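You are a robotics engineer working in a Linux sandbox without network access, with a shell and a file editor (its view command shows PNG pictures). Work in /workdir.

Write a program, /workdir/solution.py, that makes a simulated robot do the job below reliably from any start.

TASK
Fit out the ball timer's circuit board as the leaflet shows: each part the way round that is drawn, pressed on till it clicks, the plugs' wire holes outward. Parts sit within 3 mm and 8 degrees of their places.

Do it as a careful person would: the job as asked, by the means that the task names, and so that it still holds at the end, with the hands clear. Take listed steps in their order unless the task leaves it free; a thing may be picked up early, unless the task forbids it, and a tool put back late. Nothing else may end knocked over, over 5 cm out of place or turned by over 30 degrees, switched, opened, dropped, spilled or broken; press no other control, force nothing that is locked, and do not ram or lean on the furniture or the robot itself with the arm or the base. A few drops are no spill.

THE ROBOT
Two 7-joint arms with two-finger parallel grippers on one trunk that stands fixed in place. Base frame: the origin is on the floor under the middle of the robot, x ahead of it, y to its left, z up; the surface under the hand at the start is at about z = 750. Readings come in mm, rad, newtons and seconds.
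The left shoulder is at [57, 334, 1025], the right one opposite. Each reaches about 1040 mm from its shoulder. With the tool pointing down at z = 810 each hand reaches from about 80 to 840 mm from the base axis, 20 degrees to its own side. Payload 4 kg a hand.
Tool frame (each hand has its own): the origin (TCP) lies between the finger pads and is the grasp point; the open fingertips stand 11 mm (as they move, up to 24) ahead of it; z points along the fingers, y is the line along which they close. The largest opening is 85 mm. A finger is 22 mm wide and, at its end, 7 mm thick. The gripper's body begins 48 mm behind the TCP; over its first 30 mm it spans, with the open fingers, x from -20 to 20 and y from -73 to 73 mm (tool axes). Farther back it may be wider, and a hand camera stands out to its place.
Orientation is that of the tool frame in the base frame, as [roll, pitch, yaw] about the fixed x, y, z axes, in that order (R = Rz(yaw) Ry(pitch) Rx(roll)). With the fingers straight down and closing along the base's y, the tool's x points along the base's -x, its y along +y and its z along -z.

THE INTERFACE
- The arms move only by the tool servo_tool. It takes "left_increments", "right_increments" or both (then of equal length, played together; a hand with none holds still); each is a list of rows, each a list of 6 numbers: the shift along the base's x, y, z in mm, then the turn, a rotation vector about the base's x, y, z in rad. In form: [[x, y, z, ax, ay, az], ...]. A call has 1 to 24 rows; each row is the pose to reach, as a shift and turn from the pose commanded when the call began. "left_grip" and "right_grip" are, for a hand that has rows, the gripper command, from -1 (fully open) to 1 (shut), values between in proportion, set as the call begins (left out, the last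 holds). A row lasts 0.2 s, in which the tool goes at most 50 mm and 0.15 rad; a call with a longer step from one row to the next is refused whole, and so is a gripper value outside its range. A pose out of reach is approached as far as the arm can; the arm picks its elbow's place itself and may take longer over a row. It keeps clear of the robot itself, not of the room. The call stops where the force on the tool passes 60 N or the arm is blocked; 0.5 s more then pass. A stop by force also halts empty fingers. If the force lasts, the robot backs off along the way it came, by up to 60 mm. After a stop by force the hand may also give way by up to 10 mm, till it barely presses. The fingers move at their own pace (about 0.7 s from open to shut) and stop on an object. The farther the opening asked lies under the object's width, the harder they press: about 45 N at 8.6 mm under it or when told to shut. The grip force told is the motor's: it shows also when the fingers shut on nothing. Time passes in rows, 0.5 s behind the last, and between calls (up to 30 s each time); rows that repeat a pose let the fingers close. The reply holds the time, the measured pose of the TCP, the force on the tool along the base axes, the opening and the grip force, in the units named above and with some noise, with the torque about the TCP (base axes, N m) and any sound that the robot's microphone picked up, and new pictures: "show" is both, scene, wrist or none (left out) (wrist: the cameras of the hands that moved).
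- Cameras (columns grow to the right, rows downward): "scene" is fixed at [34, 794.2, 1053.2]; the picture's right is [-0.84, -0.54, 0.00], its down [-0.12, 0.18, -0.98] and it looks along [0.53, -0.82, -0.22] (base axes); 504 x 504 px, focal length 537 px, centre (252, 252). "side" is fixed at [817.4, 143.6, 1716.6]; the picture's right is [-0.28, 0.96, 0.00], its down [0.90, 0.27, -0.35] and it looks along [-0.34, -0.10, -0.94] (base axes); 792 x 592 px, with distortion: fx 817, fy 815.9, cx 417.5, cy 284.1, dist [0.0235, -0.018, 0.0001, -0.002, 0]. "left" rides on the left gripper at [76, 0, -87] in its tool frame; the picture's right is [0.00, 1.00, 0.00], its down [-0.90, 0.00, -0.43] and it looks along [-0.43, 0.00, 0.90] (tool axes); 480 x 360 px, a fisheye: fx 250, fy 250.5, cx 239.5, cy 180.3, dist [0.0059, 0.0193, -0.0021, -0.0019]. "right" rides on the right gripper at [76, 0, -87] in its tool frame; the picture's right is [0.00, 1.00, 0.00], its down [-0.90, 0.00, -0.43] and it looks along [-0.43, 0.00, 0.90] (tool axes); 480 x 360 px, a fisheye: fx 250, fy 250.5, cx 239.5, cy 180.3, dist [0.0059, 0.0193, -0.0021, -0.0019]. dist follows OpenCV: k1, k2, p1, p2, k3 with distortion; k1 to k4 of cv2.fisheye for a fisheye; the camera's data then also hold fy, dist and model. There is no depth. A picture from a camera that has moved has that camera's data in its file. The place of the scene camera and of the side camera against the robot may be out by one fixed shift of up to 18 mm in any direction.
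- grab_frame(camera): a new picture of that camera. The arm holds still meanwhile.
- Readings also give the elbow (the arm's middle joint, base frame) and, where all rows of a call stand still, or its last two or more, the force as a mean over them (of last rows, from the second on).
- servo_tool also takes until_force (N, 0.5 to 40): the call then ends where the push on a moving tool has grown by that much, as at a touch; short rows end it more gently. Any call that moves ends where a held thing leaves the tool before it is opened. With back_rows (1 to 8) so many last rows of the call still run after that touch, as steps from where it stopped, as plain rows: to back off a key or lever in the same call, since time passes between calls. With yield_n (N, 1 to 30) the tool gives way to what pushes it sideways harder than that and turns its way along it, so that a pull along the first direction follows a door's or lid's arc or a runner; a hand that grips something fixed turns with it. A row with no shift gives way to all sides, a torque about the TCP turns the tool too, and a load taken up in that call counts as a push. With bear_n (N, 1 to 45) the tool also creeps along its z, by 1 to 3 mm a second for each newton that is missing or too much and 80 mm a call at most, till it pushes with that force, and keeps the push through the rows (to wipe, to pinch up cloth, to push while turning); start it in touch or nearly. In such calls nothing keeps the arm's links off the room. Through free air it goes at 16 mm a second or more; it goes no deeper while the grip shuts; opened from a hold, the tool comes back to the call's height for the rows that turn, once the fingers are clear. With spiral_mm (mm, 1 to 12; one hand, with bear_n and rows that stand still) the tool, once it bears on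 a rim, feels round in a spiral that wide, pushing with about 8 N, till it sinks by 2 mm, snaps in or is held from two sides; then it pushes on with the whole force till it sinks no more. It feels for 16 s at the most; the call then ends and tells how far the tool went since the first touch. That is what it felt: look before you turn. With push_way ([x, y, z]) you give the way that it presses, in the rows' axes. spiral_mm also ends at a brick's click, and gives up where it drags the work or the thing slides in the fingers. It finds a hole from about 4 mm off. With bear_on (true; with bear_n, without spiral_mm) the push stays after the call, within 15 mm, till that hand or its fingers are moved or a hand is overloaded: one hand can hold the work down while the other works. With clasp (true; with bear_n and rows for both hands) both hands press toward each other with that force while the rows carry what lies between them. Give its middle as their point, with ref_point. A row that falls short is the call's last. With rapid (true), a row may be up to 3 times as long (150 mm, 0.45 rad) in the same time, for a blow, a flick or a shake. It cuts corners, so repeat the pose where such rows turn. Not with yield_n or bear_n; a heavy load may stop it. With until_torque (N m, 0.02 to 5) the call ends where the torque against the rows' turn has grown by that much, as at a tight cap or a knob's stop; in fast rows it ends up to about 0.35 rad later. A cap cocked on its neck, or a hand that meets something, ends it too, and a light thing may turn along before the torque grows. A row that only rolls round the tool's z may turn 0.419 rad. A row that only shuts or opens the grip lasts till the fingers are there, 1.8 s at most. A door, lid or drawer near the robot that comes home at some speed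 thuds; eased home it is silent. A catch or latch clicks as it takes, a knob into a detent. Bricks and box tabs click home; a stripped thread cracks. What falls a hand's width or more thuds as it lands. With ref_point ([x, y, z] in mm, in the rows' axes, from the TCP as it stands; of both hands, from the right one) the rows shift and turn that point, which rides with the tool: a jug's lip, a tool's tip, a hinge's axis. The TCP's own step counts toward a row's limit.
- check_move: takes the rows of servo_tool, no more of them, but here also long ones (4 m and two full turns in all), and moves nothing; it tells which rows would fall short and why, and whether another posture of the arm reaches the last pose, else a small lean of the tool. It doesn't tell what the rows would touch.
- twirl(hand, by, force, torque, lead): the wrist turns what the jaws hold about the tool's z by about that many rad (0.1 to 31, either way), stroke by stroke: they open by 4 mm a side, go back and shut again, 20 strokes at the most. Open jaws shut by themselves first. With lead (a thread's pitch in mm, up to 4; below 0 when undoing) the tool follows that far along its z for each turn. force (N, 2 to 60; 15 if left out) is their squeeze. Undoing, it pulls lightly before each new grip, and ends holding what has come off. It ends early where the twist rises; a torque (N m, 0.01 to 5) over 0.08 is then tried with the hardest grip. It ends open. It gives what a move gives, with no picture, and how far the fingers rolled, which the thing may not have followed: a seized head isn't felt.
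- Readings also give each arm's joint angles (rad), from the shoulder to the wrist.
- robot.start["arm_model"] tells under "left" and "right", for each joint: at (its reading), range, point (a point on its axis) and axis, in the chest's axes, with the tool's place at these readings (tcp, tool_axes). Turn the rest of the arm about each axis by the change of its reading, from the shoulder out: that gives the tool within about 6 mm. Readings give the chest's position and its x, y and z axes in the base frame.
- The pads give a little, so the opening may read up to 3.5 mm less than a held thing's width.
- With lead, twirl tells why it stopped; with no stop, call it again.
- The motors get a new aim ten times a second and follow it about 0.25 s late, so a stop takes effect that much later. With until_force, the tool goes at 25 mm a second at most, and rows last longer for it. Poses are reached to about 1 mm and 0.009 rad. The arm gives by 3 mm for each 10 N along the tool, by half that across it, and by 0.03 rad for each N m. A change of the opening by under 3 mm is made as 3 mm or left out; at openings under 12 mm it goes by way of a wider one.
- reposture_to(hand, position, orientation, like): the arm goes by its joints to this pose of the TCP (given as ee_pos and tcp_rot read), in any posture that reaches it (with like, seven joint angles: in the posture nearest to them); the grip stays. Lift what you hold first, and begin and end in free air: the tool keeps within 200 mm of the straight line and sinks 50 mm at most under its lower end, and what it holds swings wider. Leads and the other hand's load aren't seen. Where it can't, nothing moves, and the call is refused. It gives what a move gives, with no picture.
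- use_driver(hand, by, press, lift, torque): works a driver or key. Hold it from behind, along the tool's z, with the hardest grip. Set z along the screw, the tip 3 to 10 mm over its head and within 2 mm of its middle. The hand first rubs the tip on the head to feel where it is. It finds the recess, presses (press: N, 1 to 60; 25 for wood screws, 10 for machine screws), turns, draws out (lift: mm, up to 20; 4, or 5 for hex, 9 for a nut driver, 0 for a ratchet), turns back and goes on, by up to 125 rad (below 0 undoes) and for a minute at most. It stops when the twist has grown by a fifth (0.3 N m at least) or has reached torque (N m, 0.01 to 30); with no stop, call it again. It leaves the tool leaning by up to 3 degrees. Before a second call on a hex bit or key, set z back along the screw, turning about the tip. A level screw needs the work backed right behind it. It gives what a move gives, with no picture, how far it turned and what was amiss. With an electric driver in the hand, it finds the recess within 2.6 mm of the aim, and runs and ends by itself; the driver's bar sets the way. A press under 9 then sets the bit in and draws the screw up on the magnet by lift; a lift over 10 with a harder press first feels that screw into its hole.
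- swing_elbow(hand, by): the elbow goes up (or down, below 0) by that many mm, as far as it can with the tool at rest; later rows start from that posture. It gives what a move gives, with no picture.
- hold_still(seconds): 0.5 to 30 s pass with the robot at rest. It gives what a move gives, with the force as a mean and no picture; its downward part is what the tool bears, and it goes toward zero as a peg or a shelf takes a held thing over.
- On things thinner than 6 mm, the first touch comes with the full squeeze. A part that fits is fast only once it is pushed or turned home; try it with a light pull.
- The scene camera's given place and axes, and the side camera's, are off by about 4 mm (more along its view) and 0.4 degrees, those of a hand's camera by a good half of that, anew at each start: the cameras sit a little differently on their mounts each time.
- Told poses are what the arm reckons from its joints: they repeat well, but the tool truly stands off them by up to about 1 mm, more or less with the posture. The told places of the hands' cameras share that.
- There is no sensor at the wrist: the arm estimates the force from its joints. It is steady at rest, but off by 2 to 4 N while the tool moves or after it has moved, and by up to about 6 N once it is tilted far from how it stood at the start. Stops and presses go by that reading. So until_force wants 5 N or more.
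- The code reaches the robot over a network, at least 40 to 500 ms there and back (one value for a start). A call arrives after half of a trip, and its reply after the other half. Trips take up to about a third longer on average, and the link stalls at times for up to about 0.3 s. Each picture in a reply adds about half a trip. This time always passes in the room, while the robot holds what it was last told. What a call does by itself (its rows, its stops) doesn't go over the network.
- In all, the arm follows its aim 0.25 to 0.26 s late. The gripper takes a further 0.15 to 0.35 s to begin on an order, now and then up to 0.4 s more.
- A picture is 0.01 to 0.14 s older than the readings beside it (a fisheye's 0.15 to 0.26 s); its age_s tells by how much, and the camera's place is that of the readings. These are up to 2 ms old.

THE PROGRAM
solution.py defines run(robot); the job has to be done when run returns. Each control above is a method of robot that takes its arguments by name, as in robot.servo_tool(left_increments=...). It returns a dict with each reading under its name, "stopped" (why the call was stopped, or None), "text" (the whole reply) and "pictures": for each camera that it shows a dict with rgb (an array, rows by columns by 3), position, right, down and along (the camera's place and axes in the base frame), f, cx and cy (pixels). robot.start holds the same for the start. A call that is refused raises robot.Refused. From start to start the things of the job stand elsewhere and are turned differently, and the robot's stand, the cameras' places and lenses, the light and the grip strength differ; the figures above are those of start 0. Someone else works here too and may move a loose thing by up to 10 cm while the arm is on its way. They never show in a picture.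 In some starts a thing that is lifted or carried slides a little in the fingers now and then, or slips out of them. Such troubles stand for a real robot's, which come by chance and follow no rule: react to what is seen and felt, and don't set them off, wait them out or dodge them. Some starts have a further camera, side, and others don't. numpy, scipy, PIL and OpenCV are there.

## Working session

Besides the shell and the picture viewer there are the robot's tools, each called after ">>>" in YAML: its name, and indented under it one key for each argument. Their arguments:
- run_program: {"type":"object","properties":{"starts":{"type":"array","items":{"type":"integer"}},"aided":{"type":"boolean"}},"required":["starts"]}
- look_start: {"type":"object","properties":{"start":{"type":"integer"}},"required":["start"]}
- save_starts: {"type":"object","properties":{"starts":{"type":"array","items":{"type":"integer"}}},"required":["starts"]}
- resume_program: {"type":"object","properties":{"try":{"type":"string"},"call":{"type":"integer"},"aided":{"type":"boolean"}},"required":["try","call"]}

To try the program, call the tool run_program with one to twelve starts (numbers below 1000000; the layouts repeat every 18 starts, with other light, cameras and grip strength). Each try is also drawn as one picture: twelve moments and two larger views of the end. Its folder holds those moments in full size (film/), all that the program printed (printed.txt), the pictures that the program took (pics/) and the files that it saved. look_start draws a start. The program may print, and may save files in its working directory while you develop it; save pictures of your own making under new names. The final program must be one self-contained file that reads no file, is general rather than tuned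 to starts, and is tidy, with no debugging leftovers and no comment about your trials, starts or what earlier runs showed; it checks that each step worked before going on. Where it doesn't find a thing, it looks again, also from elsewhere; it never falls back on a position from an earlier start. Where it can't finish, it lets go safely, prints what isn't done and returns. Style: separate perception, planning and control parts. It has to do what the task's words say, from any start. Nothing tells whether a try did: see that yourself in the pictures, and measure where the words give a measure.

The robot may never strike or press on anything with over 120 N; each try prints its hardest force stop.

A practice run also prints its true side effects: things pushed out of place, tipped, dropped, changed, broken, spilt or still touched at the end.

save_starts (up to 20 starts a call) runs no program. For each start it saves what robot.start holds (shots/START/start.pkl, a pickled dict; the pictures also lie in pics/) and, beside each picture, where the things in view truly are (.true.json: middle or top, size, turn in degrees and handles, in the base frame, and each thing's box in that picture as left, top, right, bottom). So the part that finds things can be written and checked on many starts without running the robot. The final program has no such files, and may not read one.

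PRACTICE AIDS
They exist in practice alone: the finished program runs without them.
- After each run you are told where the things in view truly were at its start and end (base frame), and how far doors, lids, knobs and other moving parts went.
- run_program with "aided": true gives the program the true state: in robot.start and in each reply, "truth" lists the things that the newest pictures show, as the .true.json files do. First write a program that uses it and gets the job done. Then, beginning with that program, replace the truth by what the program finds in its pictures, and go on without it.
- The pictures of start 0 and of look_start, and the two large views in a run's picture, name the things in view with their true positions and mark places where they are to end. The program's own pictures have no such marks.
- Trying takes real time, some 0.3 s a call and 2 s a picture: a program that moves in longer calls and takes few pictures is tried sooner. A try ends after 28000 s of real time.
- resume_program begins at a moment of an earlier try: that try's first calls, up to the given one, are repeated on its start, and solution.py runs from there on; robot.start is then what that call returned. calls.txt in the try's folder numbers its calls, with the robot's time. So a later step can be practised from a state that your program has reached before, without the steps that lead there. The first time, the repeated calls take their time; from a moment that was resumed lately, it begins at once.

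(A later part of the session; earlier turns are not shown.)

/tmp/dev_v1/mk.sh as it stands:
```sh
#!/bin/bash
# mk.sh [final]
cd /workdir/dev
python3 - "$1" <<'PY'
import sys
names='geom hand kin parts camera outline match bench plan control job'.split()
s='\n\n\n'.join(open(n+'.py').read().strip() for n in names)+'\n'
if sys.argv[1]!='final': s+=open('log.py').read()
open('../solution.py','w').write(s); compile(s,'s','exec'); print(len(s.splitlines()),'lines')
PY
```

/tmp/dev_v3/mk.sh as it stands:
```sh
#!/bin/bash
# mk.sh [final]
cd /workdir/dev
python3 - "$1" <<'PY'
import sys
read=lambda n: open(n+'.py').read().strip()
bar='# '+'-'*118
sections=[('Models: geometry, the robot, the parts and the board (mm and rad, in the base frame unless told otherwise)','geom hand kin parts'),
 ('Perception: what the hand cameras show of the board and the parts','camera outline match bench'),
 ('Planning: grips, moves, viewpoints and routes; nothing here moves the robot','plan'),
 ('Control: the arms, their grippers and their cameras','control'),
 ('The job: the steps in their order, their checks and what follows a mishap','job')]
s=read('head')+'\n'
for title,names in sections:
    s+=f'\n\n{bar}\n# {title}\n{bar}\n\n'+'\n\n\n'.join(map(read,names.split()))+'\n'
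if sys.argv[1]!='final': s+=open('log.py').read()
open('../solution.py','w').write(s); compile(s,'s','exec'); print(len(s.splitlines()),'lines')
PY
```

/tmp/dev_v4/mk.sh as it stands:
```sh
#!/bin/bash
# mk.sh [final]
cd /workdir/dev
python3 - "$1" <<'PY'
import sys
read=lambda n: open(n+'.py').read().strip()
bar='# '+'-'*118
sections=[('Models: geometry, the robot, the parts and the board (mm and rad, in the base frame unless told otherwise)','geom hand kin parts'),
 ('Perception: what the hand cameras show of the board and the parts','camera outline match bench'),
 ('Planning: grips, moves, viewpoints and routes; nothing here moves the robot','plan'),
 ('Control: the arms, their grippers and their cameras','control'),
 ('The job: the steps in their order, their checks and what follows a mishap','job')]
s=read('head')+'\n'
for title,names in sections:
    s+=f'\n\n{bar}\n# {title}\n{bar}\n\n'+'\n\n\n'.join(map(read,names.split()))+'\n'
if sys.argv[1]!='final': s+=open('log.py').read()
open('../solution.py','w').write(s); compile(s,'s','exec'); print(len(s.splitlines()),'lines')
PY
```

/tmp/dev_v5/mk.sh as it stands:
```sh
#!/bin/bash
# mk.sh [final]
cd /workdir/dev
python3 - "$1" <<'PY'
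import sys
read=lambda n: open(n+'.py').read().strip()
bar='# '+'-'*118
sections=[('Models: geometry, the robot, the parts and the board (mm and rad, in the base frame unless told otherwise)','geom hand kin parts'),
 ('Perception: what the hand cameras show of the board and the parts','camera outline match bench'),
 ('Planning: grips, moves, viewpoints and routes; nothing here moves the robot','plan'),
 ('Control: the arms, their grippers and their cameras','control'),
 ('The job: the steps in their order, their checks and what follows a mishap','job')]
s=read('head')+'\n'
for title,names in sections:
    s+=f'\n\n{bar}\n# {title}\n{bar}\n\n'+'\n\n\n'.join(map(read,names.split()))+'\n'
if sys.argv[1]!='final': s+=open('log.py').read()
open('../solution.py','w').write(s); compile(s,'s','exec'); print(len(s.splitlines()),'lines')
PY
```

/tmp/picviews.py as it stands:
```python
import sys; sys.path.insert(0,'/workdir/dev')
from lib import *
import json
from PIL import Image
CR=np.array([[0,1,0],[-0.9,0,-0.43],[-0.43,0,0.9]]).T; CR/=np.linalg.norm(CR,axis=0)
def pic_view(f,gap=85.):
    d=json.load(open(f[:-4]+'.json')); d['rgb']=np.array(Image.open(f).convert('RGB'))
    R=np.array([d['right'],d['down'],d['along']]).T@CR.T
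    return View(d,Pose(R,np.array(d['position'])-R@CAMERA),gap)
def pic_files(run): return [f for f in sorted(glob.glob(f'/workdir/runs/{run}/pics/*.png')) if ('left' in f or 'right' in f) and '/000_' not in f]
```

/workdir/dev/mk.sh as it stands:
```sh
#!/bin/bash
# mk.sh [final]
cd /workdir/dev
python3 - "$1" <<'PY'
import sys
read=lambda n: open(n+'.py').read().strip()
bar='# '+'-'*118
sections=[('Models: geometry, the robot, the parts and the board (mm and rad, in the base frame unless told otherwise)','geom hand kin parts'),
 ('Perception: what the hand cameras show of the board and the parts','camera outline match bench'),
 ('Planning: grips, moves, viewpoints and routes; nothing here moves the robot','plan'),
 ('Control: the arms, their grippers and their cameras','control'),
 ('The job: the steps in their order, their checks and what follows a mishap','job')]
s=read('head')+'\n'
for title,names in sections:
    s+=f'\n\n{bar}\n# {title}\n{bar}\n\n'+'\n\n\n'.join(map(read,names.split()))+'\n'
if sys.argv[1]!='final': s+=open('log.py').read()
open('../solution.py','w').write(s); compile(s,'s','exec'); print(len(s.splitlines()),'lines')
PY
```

```bash
cd /workdir/dev; cat plan.py control.py
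```

```text
HOVER, CARRY = 35.0, 80.0
LEANS = np.radians([-45, -40, -30, -20, -10, 0, 10, 20, 30, 40, 45, 50, 58])


@dataclass(frozen=True)
class Style:
    """How far off the pads' middle, how high and by how little a part may be held, and with what room to spare."""

    offset: int
    rises: tuple
    cover: float
    spares: tuple
    room: float


AMPLE = Style(offset=9, rises=(0, 3, 6), cover=0.15, spares=(16, 12, 8), room=0.5)
TIGHT = Style(offset=15, rises=(0, 3, 5, 7, 9, 11), cover=0.02, spares=(8, 4), room=-0.5)


@dataclass(frozen=True, eq=False)
class Grip:
    """Where the tool holds a part, in the part's frame; its width between the pads, before and after they square it."""

    pose: Pose
    width: float
    squared: float
    cost: float


@dataclass(frozen=True, eq=False)
class Transfer:
    """One pick and place: the part's pose before and after, and how it is held."""

    arm: ArmModel
    grip: Grip
    opening: float
    source: Pose
    target: Pose
    cost: float
    seats: bool = False


def underside(kind, rot):
    """The direction, in the part's frame, of the side that it lies on."""
    down = -rot[2]
    nearest = np.argmax(np.abs(down))
    return down if kind.round and nearest != 2 else np.eye(3)[nearest] * np.sign(down[nearest])


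def level(down, axis):
    """The orientation that has these two of a part's directions pointing down and along x."""
    return np.array([axis, cross(-down, axis), -down])


def symmetric_turns(kind):
    return [Pose(turn(Z, 2 * np.pi * k / kind.ways), 0 * Z) for k in range(kind.ways)]


def pad_cover(kind, tool, width):
    """The share of the part's gripping faces that lies well inside the pads."""
    x, _, z = tool.inverse().apply(kind.core).T
    beyond = np.c_[np.abs(x) - PAD_HALF, z - tip_reach(width)] + 4
    inside = 4 - np.linalg.norm(np.maximum(beyond, 0), axis=1) - np.minimum(beyond.max(axis=1), 0)
    return ramp(inside, -0.5, 2.5).mean()


def grips(kind, closings, downs, margins, style):
    """The grips along these closing axes that stay by a margin over each of these undersides, the best first."""
    found = []
    for closing, lean in itertools.product(closings, LEANS):
        along = turn(closing, lean) @ downs[0]
        rot = np.array([cross(closing, along), closing, along]).T
        leans = [np.arctan2(-rot[:, 0] @ down, along @ down) for down in downs]
        if not all(LEANS[0] - 0.02 < value < LEANS[-1] + 0.02 for value in leans):
            continue
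        span = kind.hull @ closing
        width, middle = round(np.ptp(span), 1), closing * (span.max() + span.min()) / 2
        squared = min(width, kind.size[np.abs(closing).argmax()])
        awkward = 0.5 * np.abs(leans).max() ** 1.5 + 1.0 * (kind.round and abs(closing[2]) > 0.5)
        for offset, higher in itertools.product(range(-style.offset, style.offset + 1, 3), style.rises):
            fingers = finger_points(width) @ rot.T + offset * rot[:, 0]
            depth = min(((kind.hull @ down).max() - margin - (fingers @ down).max()) / (along @ down)
                        for down, margin in zip(downs, margins)) - higher
            tool = Pose(rot, middle + offset * rot[:, 0] + depth * along)
            cover = pad_cover(kind, tool, width)
            if cover > style.cover:
                cost = awkward - 1.2 * np.log(cover) + 0.01 * abs(offset) + 0.05 * higher
                found.append(Grip(tool, width, squared, cost))
    return sorted(found, key=lambda grip: grip.cost)


class Handling:
    """Plans a part's next move on its way to a socket, within the arms' reach and clear of everything else."""

    def __init__(self, bench, arms, busy, part, socket):
        self.bench, self.arms, self.busy, self.kind, self.socket = bench, arms, busy, part.kind, socket
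        self.pose, self.grounds, self.blocks, self.style = part.pose, bench.grounds(), bench.obstacles(but=part), AMPLE
        self.spots = self.free_spots([block_of(other) for other in bench.likely_parts() if other is not part])

    def next_transfer(self):
        """The move to make now: straight on where that is easy, else by way of the mat; None where no grip fits."""
        direct = None if self.bench.on_board(self.pose.p) else self.onward(self.pose)
        if direct and direct.cost < (1.3 if direct.seats else 2.6):
            return direct
        detour = self.detour()
        if detour and (not direct or detour.cost + 0.3 < direct.cost):
            return detour
        return direct or self.rescue()

    def onward(self, pose):
        """The move that takes an upright part to its socket, or turns a lying one."""
        tilt = angle_between(pose.R[:, 2], Z)
        return self.to_socket(pose) if tilt < 0.1 else self.flip(pose) if tilt > np.pi / 4 else None

    def to_socket(self, pose):
        targets = [(0.0, self.bench.seat(self.socket) @ same) for same in symmetric_turns(self.kind)]
        plan = self.transfer(pose, self.closings(-Z), -Z, targets)
        return plan and replace(plan, seats=True)

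    def flip(self, pose):
        """Turns a part on its side upright, or one that is upside down on to its side; it falls the last bit."""
        down, best = underside(self.kind, pose.R), None
        sides = [underside(self.kind, rest) for rest in self.kind.rests if abs(rest[2, 2]) < 0.9]
        for landing in [-Z] if abs(down[2]) < 0.9 else sides:
            axis = unit(cross(down, landing))
            tipping = np.arctan2(abs(cross(axis, landing)) @ self.kind.size, abs(landing) @ self.kind.size)
            for short, fall in itertools.product(tipping * np.array([0.4, 0.2, 0]), (5, 2.5, 0)):
                leaning = turn(axis, -short) @ landing
                targets = [(cost + 1.5 * short + 0.12 * fall, place.shifted(Z * fall))
                           for cost, place in self.on_mat(level(leaning, axis))]
                limit = best.cost if best else np.inf
                best = self.transfer(pose, [axis, -axis], leaning, targets, (1, 1 - fall), limit) or best
        return best

    def detour(self):
        """Sets the part down on the mat, the same side up, where and how it can best be taken on from."""
        down = underside(self.kind, self.pose.R)
        closings, targets = self.closings(down), []
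        for cost, place in self.on_mat(level(down, closings[0])):
            if abs(down[2]) < 0.9:
                cost += 0.5 * angle_between(place.R[:, 2], -X)
            elif self.kind.ways == 1:
                cost += 0.2 * angle_between(place.R[:, 0], self.bench.board.R[:, 0])
            else:
                cost += 0.5 * angle_between(place.R @ closings[0], X)
            targets.append((cost, place))
        targets.sort(key=lambda target: target[0])
        followed = ((cost, place, self.onward(place)) for cost, place in targets[:40])
        useful = ((0.3 * cost + plan.cost, place) for cost, place, plan in followed if plan)
        return self.transfer(self.pose, closings, down, list(itertools.islice(useful, 6)))

    def rescue(self):
        """Takes a part out of a tight place, by as little of it as the fingers can reach, to where there is room."""
        self.style, down = TIGHT, underside(self.kind, self.pose.R)
        closings = self.closings(down)
        if not (self.kind.round and abs(down[2]) == 1):
            closings += [turn(down, angle) @ closing for closing in closings for angle in (-0.3, 0.3, 0.6, -0.6)]
        return self.transfer(self.pose, closings, down, self.on_mat(level(down, closings[0])))

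    def way_back(self, transfer):
        """Where a part that is held for its socket can be set down instead."""
        places = [(cost + 0.2 * angle_between(pose.R[:, 0], transfer.target.R[:, 0]), pose)
                  for cost, pose in self.on_mat(transfer.target.R)]
        places.sort(key=lambda place: place[0])
        return self.stance(transfer.arm, transfer.grip, places, [9], np.inf)[1] or transfer.source

    def closings(self, down):
        """The part's directions that the fingers can close along while it lies on a side."""
        if abs(down[2]) == 1:
            return [Y] if self.kind.ways > 1 else [X, Y, -X, -Y]
        across = unit(cross(down, Z))
        return [across, -across, cross(down, across), -cross(down, across)]

    def free_spots(self, others):
        """Places on the mat with room round them, each with a cost by its distance from the socket."""
        places = self.bench.frame.apply(lattice(np.arange(-270, 271, 15), np.arange(-135, 30, 15), [-PCB_OVER_MAT]))
        room = distances(places + 5 * Z, others + [self.bench.base]) - self.kind.radius
        front = self.bench.seat(self.socket).p - 130 * self.bench.board.R[:, 1]
        costs = 0.02 * np.maximum(45 - room, 0) + 0.002 * np.linalg.norm(places - front, axis=1)
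        chosen = []
        for k in np.argsort(costs):
            if room[k] > 15 and len(chosen) < 6 and all(np.linalg.norm(places[k] - spot) > 55 for _, spot in chosen):
                chosen.append((costs[k], places[k]))
        return chosen

    def on_mat(self, rot):
        """The (cost, pose) places on the mat for the part in an orientation, turned any way about the vertical."""
        return [(cost, Pose(turn(Z, yaw) @ rot, spot + Z * self.kind.drop(rot)))
                for cost, spot in self.spots for yaw in np.radians(np.arange(0, 360, 30))]

    def transfer(self, pose, closings, landing, targets, margins=(2, 2), limit=np.inf):
        """The cheapest way to bring the part, to land with that side down, to one of some (cost, pose) places."""
        if not targets:
            return None
        down, best = underside(self.kind, pose.R), None
        sources = [(0.0, pose @ same) for same in symmetric_turns(self.kind)[:None if abs(down[2]) == 1 else 1]]
        targets = sorted(targets, key=lambda target: target[0])
        for grip, arm in itertools.product(grips(self.kind, closings, [down, landing], margins, self.style), self.arms):
            cost = grip.cost + 0.15 * (arm is not self.busy)
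            taking, source, opening = self.stance(arm, grip, sources, self.style.spares, limit - cost - targets[0][0])
            if source:
                leaving, target, _ = self.stance(arm, grip, targets, [7], limit - cost - taking)
                if target:
                    limit = cost + taking + leaving
                    best = Transfer(arm, grip, opening, source, target, limit)
        return best

    def stance(self, arm, grip, places, spares, limit):
        """The cheapest of some (cost, pose) places for the part in a grip, as (cost, pose, opening)."""
        best = (limit, None, None)
        for cost, pose in places:
            if cost >= best[0]:
                break
            tool = pose @ grip.pose
            cost += strain(arm, tool) + sum(resembles(tool, failed) for failed in self.bench.failed_picks)
            shut = self.crowding(tool, grip.width) if cost < best[0] else np.inf
            for spare in spares if cost + shut < best[0] else ():
                total = cost + max(shut, self.crowding(tool, grip.width + spare)) + 0.04 * (spares[0] - spare)
                if total < best[0]:
                    best = (total, pose, grip.width + spare)
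        return best

    def crowding(self, tool, gap):
        """What it costs that the hand comes near things; infinite where it would touch them."""
        fingers, body = tool.apply(finger_points(gap)), tool.apply(body_points(gap))
        if clearance(fingers, self.grounds) < 0.5:
            return np.inf
        near = [block for block in self.blocks if block.distance(tool.p) < 260]
        free = min(clearance(fingers, near), clearance(body, near + self.grounds) - 3)
        return np.inf if free < self.style.room else 0.12 * max(5 - free, 0)


def resembles(tool, other):
    """Whether two tool poses have the fingers at much the same place."""
    return np.linalg.norm(tool.p - other.p) < 6 and np.abs(np.diag(tool.R.T @ other.R)).min() > 0.97


def strain(arm, tool):
    """What it costs an arm to work at a pose and above it; infinite where it can't."""
    room = np.inf
    for rise in (0, CARRY):
        room = min(room, arm.solve(tool.shifted(Z * rise))[1])
        if room < 0.1:
            return np.inf
    return 0.8 * max(0.5 - room, 0)


def camera_at(place, degrees):
    """The tool pose, leaning away from the robot, that has its camera at a place."""
    rot = aimed(0, np.radians(degrees))
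    return Pose(rot, place - rot @ CAMERA)


def viewpoint(bench, arm, joints, target, direction, distance=165.0):
    """A tool pose near the present posture whose camera sees the target from that direction, or None."""
    blocks, options = bench.grounds() + bench.obstacles(), []
    for heading, lean in itertools.product(np.radians(np.arange(0, 360, 30)), np.radians(np.arange(-30, 61, 15))):
        rot = aimed(heading, lean)
        x, y, z = -direction @ rot
        if z > 0 and -0.5 < x / z < 0.1 and abs(y / z) < 0.65:
            tool = Pose(rot, target + distance * direction - rot @ CAMERA)
            wanted, room = arm.solve(tool)
            if room > 0.1:
                options.append((0.2 * np.abs(wanted - joints).max() - min(room, 0.5) - 2 * SIGHT @ [x, y, z], tool))
    for _, tool in sorted(options, key=lambda option: option[0]):
        if clearance(tool.apply(hand_points(OPEN)), blocks) > 12:
            return tool
    return None


def aims(goal, slide):
    """The tool poses at which a part may meet its pins, the likeliest first, given its slide in the fingers."""
    along = unit(cross(goal.R[:, 1], Z))
    seen = -slide @ along * (0.5 if np.linalg.norm(slide) < 1.5 else 1.0)
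    offsets = np.array([[seen + 2.4 * (a + b % 2 / 2), 2.1 * b] for a in range(-4, 5) for b in (-1, 0, 1)])
    doubts = np.minimum(np.hypot(*((offsets - [seen, 0]) * [1, 1.5]).T), 1.5 + np.hypot(*(offsets * [1, 1.5]).T))
    return [goal.shifted(a * along + b * goal.R[:, 1]) for a, b in offsets[np.argsort(doubts, kind="stable")[:7]]]


def route(arm, joints, here, goal, points, height, blocks):
    """Poses that cross over to above the goal, at this height or as much higher as keeps the points of the hand clear.

    Also gives the posture wanted there; None where the goal is out of reach."""
    best = None
    for top in height + np.array([0, 10, 20, 35, 60, 90, 120, 150, 180]):
        start, end = (pose.shifted(Z * max(0, top - pose.p[2])) for pose in (here, goal))
        wanted, _ = arm.solve(end)
        if wanted is None:
            break
        count = 2 + int(max(np.linalg.norm(end.p - start.p) / 45, np.linalg.norm(wanted - joints) / 0.11))
        steps = np.linspace(0, 1, count + 1)[1:-1]
        path = [Pose(arm.forward(joints + (wanted - joints) * k).R, start.p + (end.p - start.p) * k) for k in steps]
        best = [start, *path, end], wanted
        if clearance(np.vstack([pose.apply(points) for pose in path]), blocks) > 12:
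            break
    return best
HOME, CAUGHT, MISSED = "home", "caught", "missed"


class Dropped(Exception):
    """The part that the fingers held is gone."""


class Link:
    """The robot with its latest readings, and the number of clicks that it has heard."""

    def __init__(self, robot):
        self.robot, self.readings, self.clicks = robot, robot.start, 0

    def call(self, tool, **arguments):
        reply = getattr(self.robot, tool)(**arguments)
        if "t" in reply:
            self.readings = reply
        sounds = [line for line in reply["text"].splitlines() if "heard" in line]
        self.clicks += sum("snap" in sound or "click" in sound for sound in sounds)
        return reply


class Arm:
    """Moves one arm, its gripper and its camera; `load` holds the corners of a carried part in the tool frame."""

    STILL = [[0.0] * 6]

    def __init__(self, link, name):
        start = link.robot.start
        self.link, self.name, self.mount = link, name, Mount()
        self.load, self.load_gap = None, 0.0
        self.model = ArmModel(start["arm_model"][name], np.array(start["chest position"]), start["chest axes"])

    def read(self, what):
        return np.array(self.link.readings[self.name + "_" + what], float)

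    @property
    def pose(self):
        return Pose(Rotation.from_euler("xyz", self.read("tcp_rot")).as_matrix(), self.read("ee_pos"))

    @property
    def gap(self):
        return float(self.read("finger_gap"))

    @property
    def joints(self):
        return self.read("joint angles")

    def call(self, tool, **arguments):
        reply = self.link.call(tool, **arguments)
        if self.load is not None and (self.gap < 5 or "left the tool" in (reply["stopped"] or "")):
            self.load = None
            raise Dropped
        return reply

    def servo(self, rows, gap=None, **options):
        options[self.name + "_increments"] = np.asarray(rows, float).tolist()
        if gap is not None:
            options[self.name + "_grip"] = float(np.clip(1 - 2 * gap / OPEN, -1, 1))
        return self.call("servo_tool", **options)

    def open_to(self, gap):
        self.load = None
        self.servo(self.STILL, gap)

    def grasp(self, kind, grip):
        """Shuts the fingers; True where they stop on a part as wide as that grip expects."""
        self.servo(self.STILL, 0)
        if grip.squared - 3.5 < self.gap < grip.width + 3.5 and self.read("grip_force") > 5:
            self.load, self.load_gap = grip.pose.inverse().apply(kind.hull), self.gap
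        return self.load is not None

    def holds_as_gripped(self):
        return abs(self.gap - self.load_gap) < 1.5

    def follow(self, path, step=45.0, **options):
        """Goes through poses in straight steps; False where the arm stopped or fell short."""
        poses = [self.pose]
        for goal in path:
            last = poses[-1]
            shift, swing = goal.p - last.p, rotvec(goal.R @ last.R.T)
            count = int(np.ceil(max(np.linalg.norm(shift) / step, np.linalg.norm(swing) / 0.125)))
            if np.linalg.norm(shift) + 100 * np.linalg.norm(swing) > 0.2:
                poses += [Pose(spin(swing * k) @ last.R, last.p + shift * k) for k in np.linspace(0, 1, count + 1)[1:]]
        poses = poses[1:] or poses
        for first in range(0, len(poses), 20):
            here = self.pose
            rows = [np.r_[pose.p - here.p, rotvec(pose.R @ here.R.T)] for pose in poses[first:first + 20]]
            catching_up = int(max(np.linalg.norm(rows[0][:3]) / 49, np.linalg.norm(rows[0][3:]) / 0.148))
            if catching_up > 3:
                return False
            rows[:1] = np.linspace(0, rows[0], catching_up + 2)[1:]
            if self.servo(rows + rows[-1:], **options)["stopped"]:
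                return False
        return self.is_at(path[-1], 4)

    def is_at(self, goal, within):
        here = self.pose
        return np.linalg.norm(here.p - goal.p) < within and np.linalg.norm(rotvec(here.R @ goal.R.T)) < within / 100

    def move(self, goal, **options):
        return self.follow([goal], **options)

    def lift(self, by, step=10.0):
        return self.move(self.pose.shifted(Z * by), step=step)

    def reposture(self, goal, joints):
        try:
            self.call("reposture_to", hand=self.name, position=goal.p.tolist(), like=joints.tolist(),
                      orientation=Rotation.from_matrix(goal.R).as_euler("xyz").tolist())
        except self.link.robot.Refused:
            return False
        return self.is_at(goal, 4)

    def travel(self, goal, level, blocks):
        """Crosses over things at a level to the goal, in a comfortable posture; an empty hand opens on the way."""
        if self.load is None:
            points, height, gap = hand_points(OPEN), level + CARRY, OPEN
        else:
            points, height, gap = np.vstack([hand_points(round(self.gap)), self.load]), level + 45, None
        planned = route(self.model, self.joints, self.pose, goal, points, height, blocks)
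        if not planned:
            return False
        path, wanted = planned
        arrived = self.follow(path, gap=gap)
        if self.link.readings["stopped"]:
            return False
        if not arrived or np.abs(self.joints - wanted).max() > 1.0:
            free = level + CARRY + 50
            self.lift(max(0, free - self.pose.p[2]), step=45)
            ends = (path[-1].shifted(Z * max(0, top - path[-1].p[2])) for top in (free, level + CARRY))
            arrived = any(self.reposture(end, wanted) for end in ends) or arrived
        return arrived and (self.is_at(goal, 2) or self.move(goal))

    def picture(self):
        view = View(self.call("grab_frame", camera=self.name)["pictures"][self.name], self.pose, self.gap)
        self.mount.learn(view)
        return view.correct(self.mount.place)

    def touch_down(self, goal, beyond):
        """Sinks to a pose and a little beyond, slowly at the end; tells how far over it the tool met something."""
        if self.move(goal.shifted(Z * 5), step=5, until_force=8):
            self.move(goal.shifted(-Z * beyond), step=1, until_force=5)
        return self.pose.p[2] - goal.p[2] if self.link.readings["stopped"] else None

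    def bear(self, force):
        """Bears straight down for a moment, giving way to the sides, and tells the tool's height then."""
        self.servo(self.STILL * 5, bear_n=float(np.clip(force, 1, 45)), push_way=[0, 0, -1], yield_n=1.5)
        return self.pose.p[2]

    def press(self, goal, forces, go_on):
        """Sinks on to what stands at a pose and bears ever harder, till it clicks or `go_on(heights)` is false.

        It eases off then, and tells whether it clicked and the tool's height under each force."""
        clicks, heights = self.link.clicks, []
        self.move(goal.shifted(Z * 7), step=5, until_force=8)
        idle = self.read("wrist_force")[2]
        self.touch_down(goal, 4)
        for force in forces:
            heights.append(self.bear(idle + force))
            if self.link.clicks > clicks or not go_on(heights):
                break
        for _ in range(4):
            if self.read("wrist_force")[2] > max(idle + 2, 1) + 1.5:
                self.bear(idle + 2)
        return self.link.clicks > clicks, heights

    def push_on(self, goal):
        """Pushes a held part on to its pins, hard only where it gives; it ends HOME, CAUGHT on them or has MISSED."""
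        def gives(heights):
            return len(heights) < 2 or heights[1] < max(heights[0] - 1.0, goal.p[2] + 4)

        def go_on(heights):
            return gives(heights) and heights[-1] > min(heights[0] - 7, goal.p[2] - 1)

        clicked, heights = self.press(goal.shifted(Z * (PIN_HEIGHT - SEAT_HEIGHT)), (6, 13, 19, 25, 31), go_on)
        if not clicked and not gives(heights):
            self.lift(7, step=5)
        return HOME if clicked else CAUGHT if gives(heights) else MISSED

    def push_down(self, top):
        """Presses on a point with the shut fingertips; True at the click."""
        rot = self.pose.R
        goal = Pose(rot, top - rot @ [PAD_HALF * np.clip(-10 * rot[2, 0], -1, 1), 0, tip_reach(0)])
        self.move(goal.shifted(Z * 25), gap=0)
        clicked, _ = self.press(goal.shifted(Z * 3), (10, 18, 26, 34, 42), lambda heights: True)
        self.lift(HOVER)
        return clicked
```

```bash
cd /workdir/runs; awk '$1>=1890 && $1<=2260' 035_start75/log.txt | cut -c1-190; grep -c "GO FAILED" 0[12]*/log.txt 2>/dev/null | grep -v ":0"
```

```text
1896   loose #152 termi0.81 speed0.76 termi0.64 white0.81 yello0.59 red l0.63[-9.3 12.9 9.7] buzze0.45 white0.18 green0.18[44.0 -19.0 10.0] speed0.12
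1896   searched LIES [41.9 -17.6 10.2]t0
1912   ident #154 n2 q 0.27 m 28 err [-0.3 0.7 -1.2] t0/0 y0
1912   plan c768 L stage lean 58>58 w13+16 cost 5.3 cover 0.22
1973    touch 0.5 gap 12.8
1986   ident #156 n2 q 0.68 m 73 err [-0.7 1.0 -0.4] t0/0 y0
1986   plan c791 L seat lean 58>58 w13+16 cost 2.4 cover 0.37
2030    pick #157 True q 0.70 moved [0.0 -0.2]
2044    GO FAILED left [777 51 828] [672 71 883]
2044    SEAT FAILED gap 12.8
2049    GO FAILED left [643 53 806] [667 71 904]
2057    touch 4.3 gap 12.8
2083    board 0.77 yaw -89.4 err [1.1 2.6 3.6]
2083    board 0.53 yaw 90.6 err [1.1 2.4 3.7]
2094   ident #160 n2 q 0.65 m 55 err [0.8 -1.8 -0.8] t104/104 y0
2094   plan c824 R stage lean 58>-33 w13+16 cost 2.6 cover 0.62
2109    pick #161 True q 0.80 moved [-2.5 0.5]
2134    touch 0.9 gap 12.8
2153   ident #163 n2 q 0.67 m 55 err [-1.9 -0.2 -0.4] t0/0 y0
2153   plan c850 R seat lean 50>50 w13+16 cost 2.5 cover 0.27
2192    pick #164 True q 0.79 moved [1.5 -0.8]
2220    board 0.57 yaw -90.1 err [-4.0 -0.8 2.7]
2220    seat #165 slide [1.2 0.0 0.9] was err [-2.9 0.2 -1.9] t0/4 y0
2237    home c876 False z [1.5 1.3 0.8 -3.9 -5.6 -5.1 -5.1] Fz 7 14 19 23 30 7 3 side 7 tilt 37 xy [-3.7 -1.7] rot 2.1
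2253    TOP c886 True z [-1.8 -5.4 -4.5 -4.2] Fz 9 19 7 4 side 3 tilt 10 xy [2.2 -0.7] rot 1.4
2254 == SPEED
012_start0/log.txt:1
023_start51/log.txt:1
023_start53/log.txt:1
024_start54/log.txt:1
```

```bash
cd /workdir/runs; sed -n '790,815p' 035_start75/calls.txt | cut -c1-260; cat /tmp/t1.py
```

```text
790 1985.5 s servo_tool
791 1985.6 s grab_frame
792 2018.0 s servo_tool
793 2018.9 s servo_tool
794 2028.8 s reposture_to
795 2030.0 s servo_tool
796 2030.0 s grab_frame
797 2031.7 s servo_tool
798 2033.9 s servo_tool
799 2035.7 s servo_tool
800 2036.8 s servo_tool
801 2038.4 s servo_tool
802 2041.1 s servo_tool
803 2043.9 s servo_tool
804 2046.6 s servo_tool
805 2048.8 s servo_tool
806 2049.7 s servo_tool
807 2055.2 s servo_tool
808 2057.0 s servo_tool
809 2058.0 s servo_tool
810 2059.2 s servo_tool
811 2060.7 s servo_tool
812 2065.7 s servo_tool
813 2068.7 s servo_tool
814 2069.6 s servo_tool
815 2075.3 s reposture_to
exec(open('/tmp/picviews.py').read())
run=sys.argv[1]
calls=[l.split() for l in open(f'/workdir/runs/{run}/calls.txt')]
G=[(int(c[0]),float(c[1])) for c in calls if c[3]=='grab_frame']
F=pic_files(run); assert len(F)==len(G),(len(F),len(G))
last=0; out=[]
for k,(f,(c,t)) in enumerate(zip(F,G)):
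    v=pic_view(f); p=v.tool.p
    out.append(f"#{k} c{c} {t:.0f}s {'L' if 'left' in f else 'R'}{p[0]:.0f},{p[1]:.0f},{p[2]:.0f}")
print(' | '.join(out))
```

```bash
cd /workdir/dev; ./mk.sh final; awk 'length>120' ../solution.py | wc -l; cp ../solution.py final_v3.txt; rm -rf /tmp/dev_v6; mkdir /tmp/dev_v6; cp *.py /tmp/dev_v6/; grep -nE "open\(|pickle|truth|TODO|debug|print\(" ../solution.py; python3 -m pyflakes ../solution.py 2>&1 | head; md5sum ../solution.py
```

```text
1826 lines
0
1809:                print(f"The {arm.name} hand could not be taken clear: {refusal}")
1814:            print(f"Not done: the {socket.kind.name} at {socket.label}.")
1816:            print("All parts are fitted.")
1824:        print(f"The work was broken off: {error!r}")
python3.13: No module named pyflakes
bbb33ebc0d609153f3009118cd69ce80  ../solution.py
```

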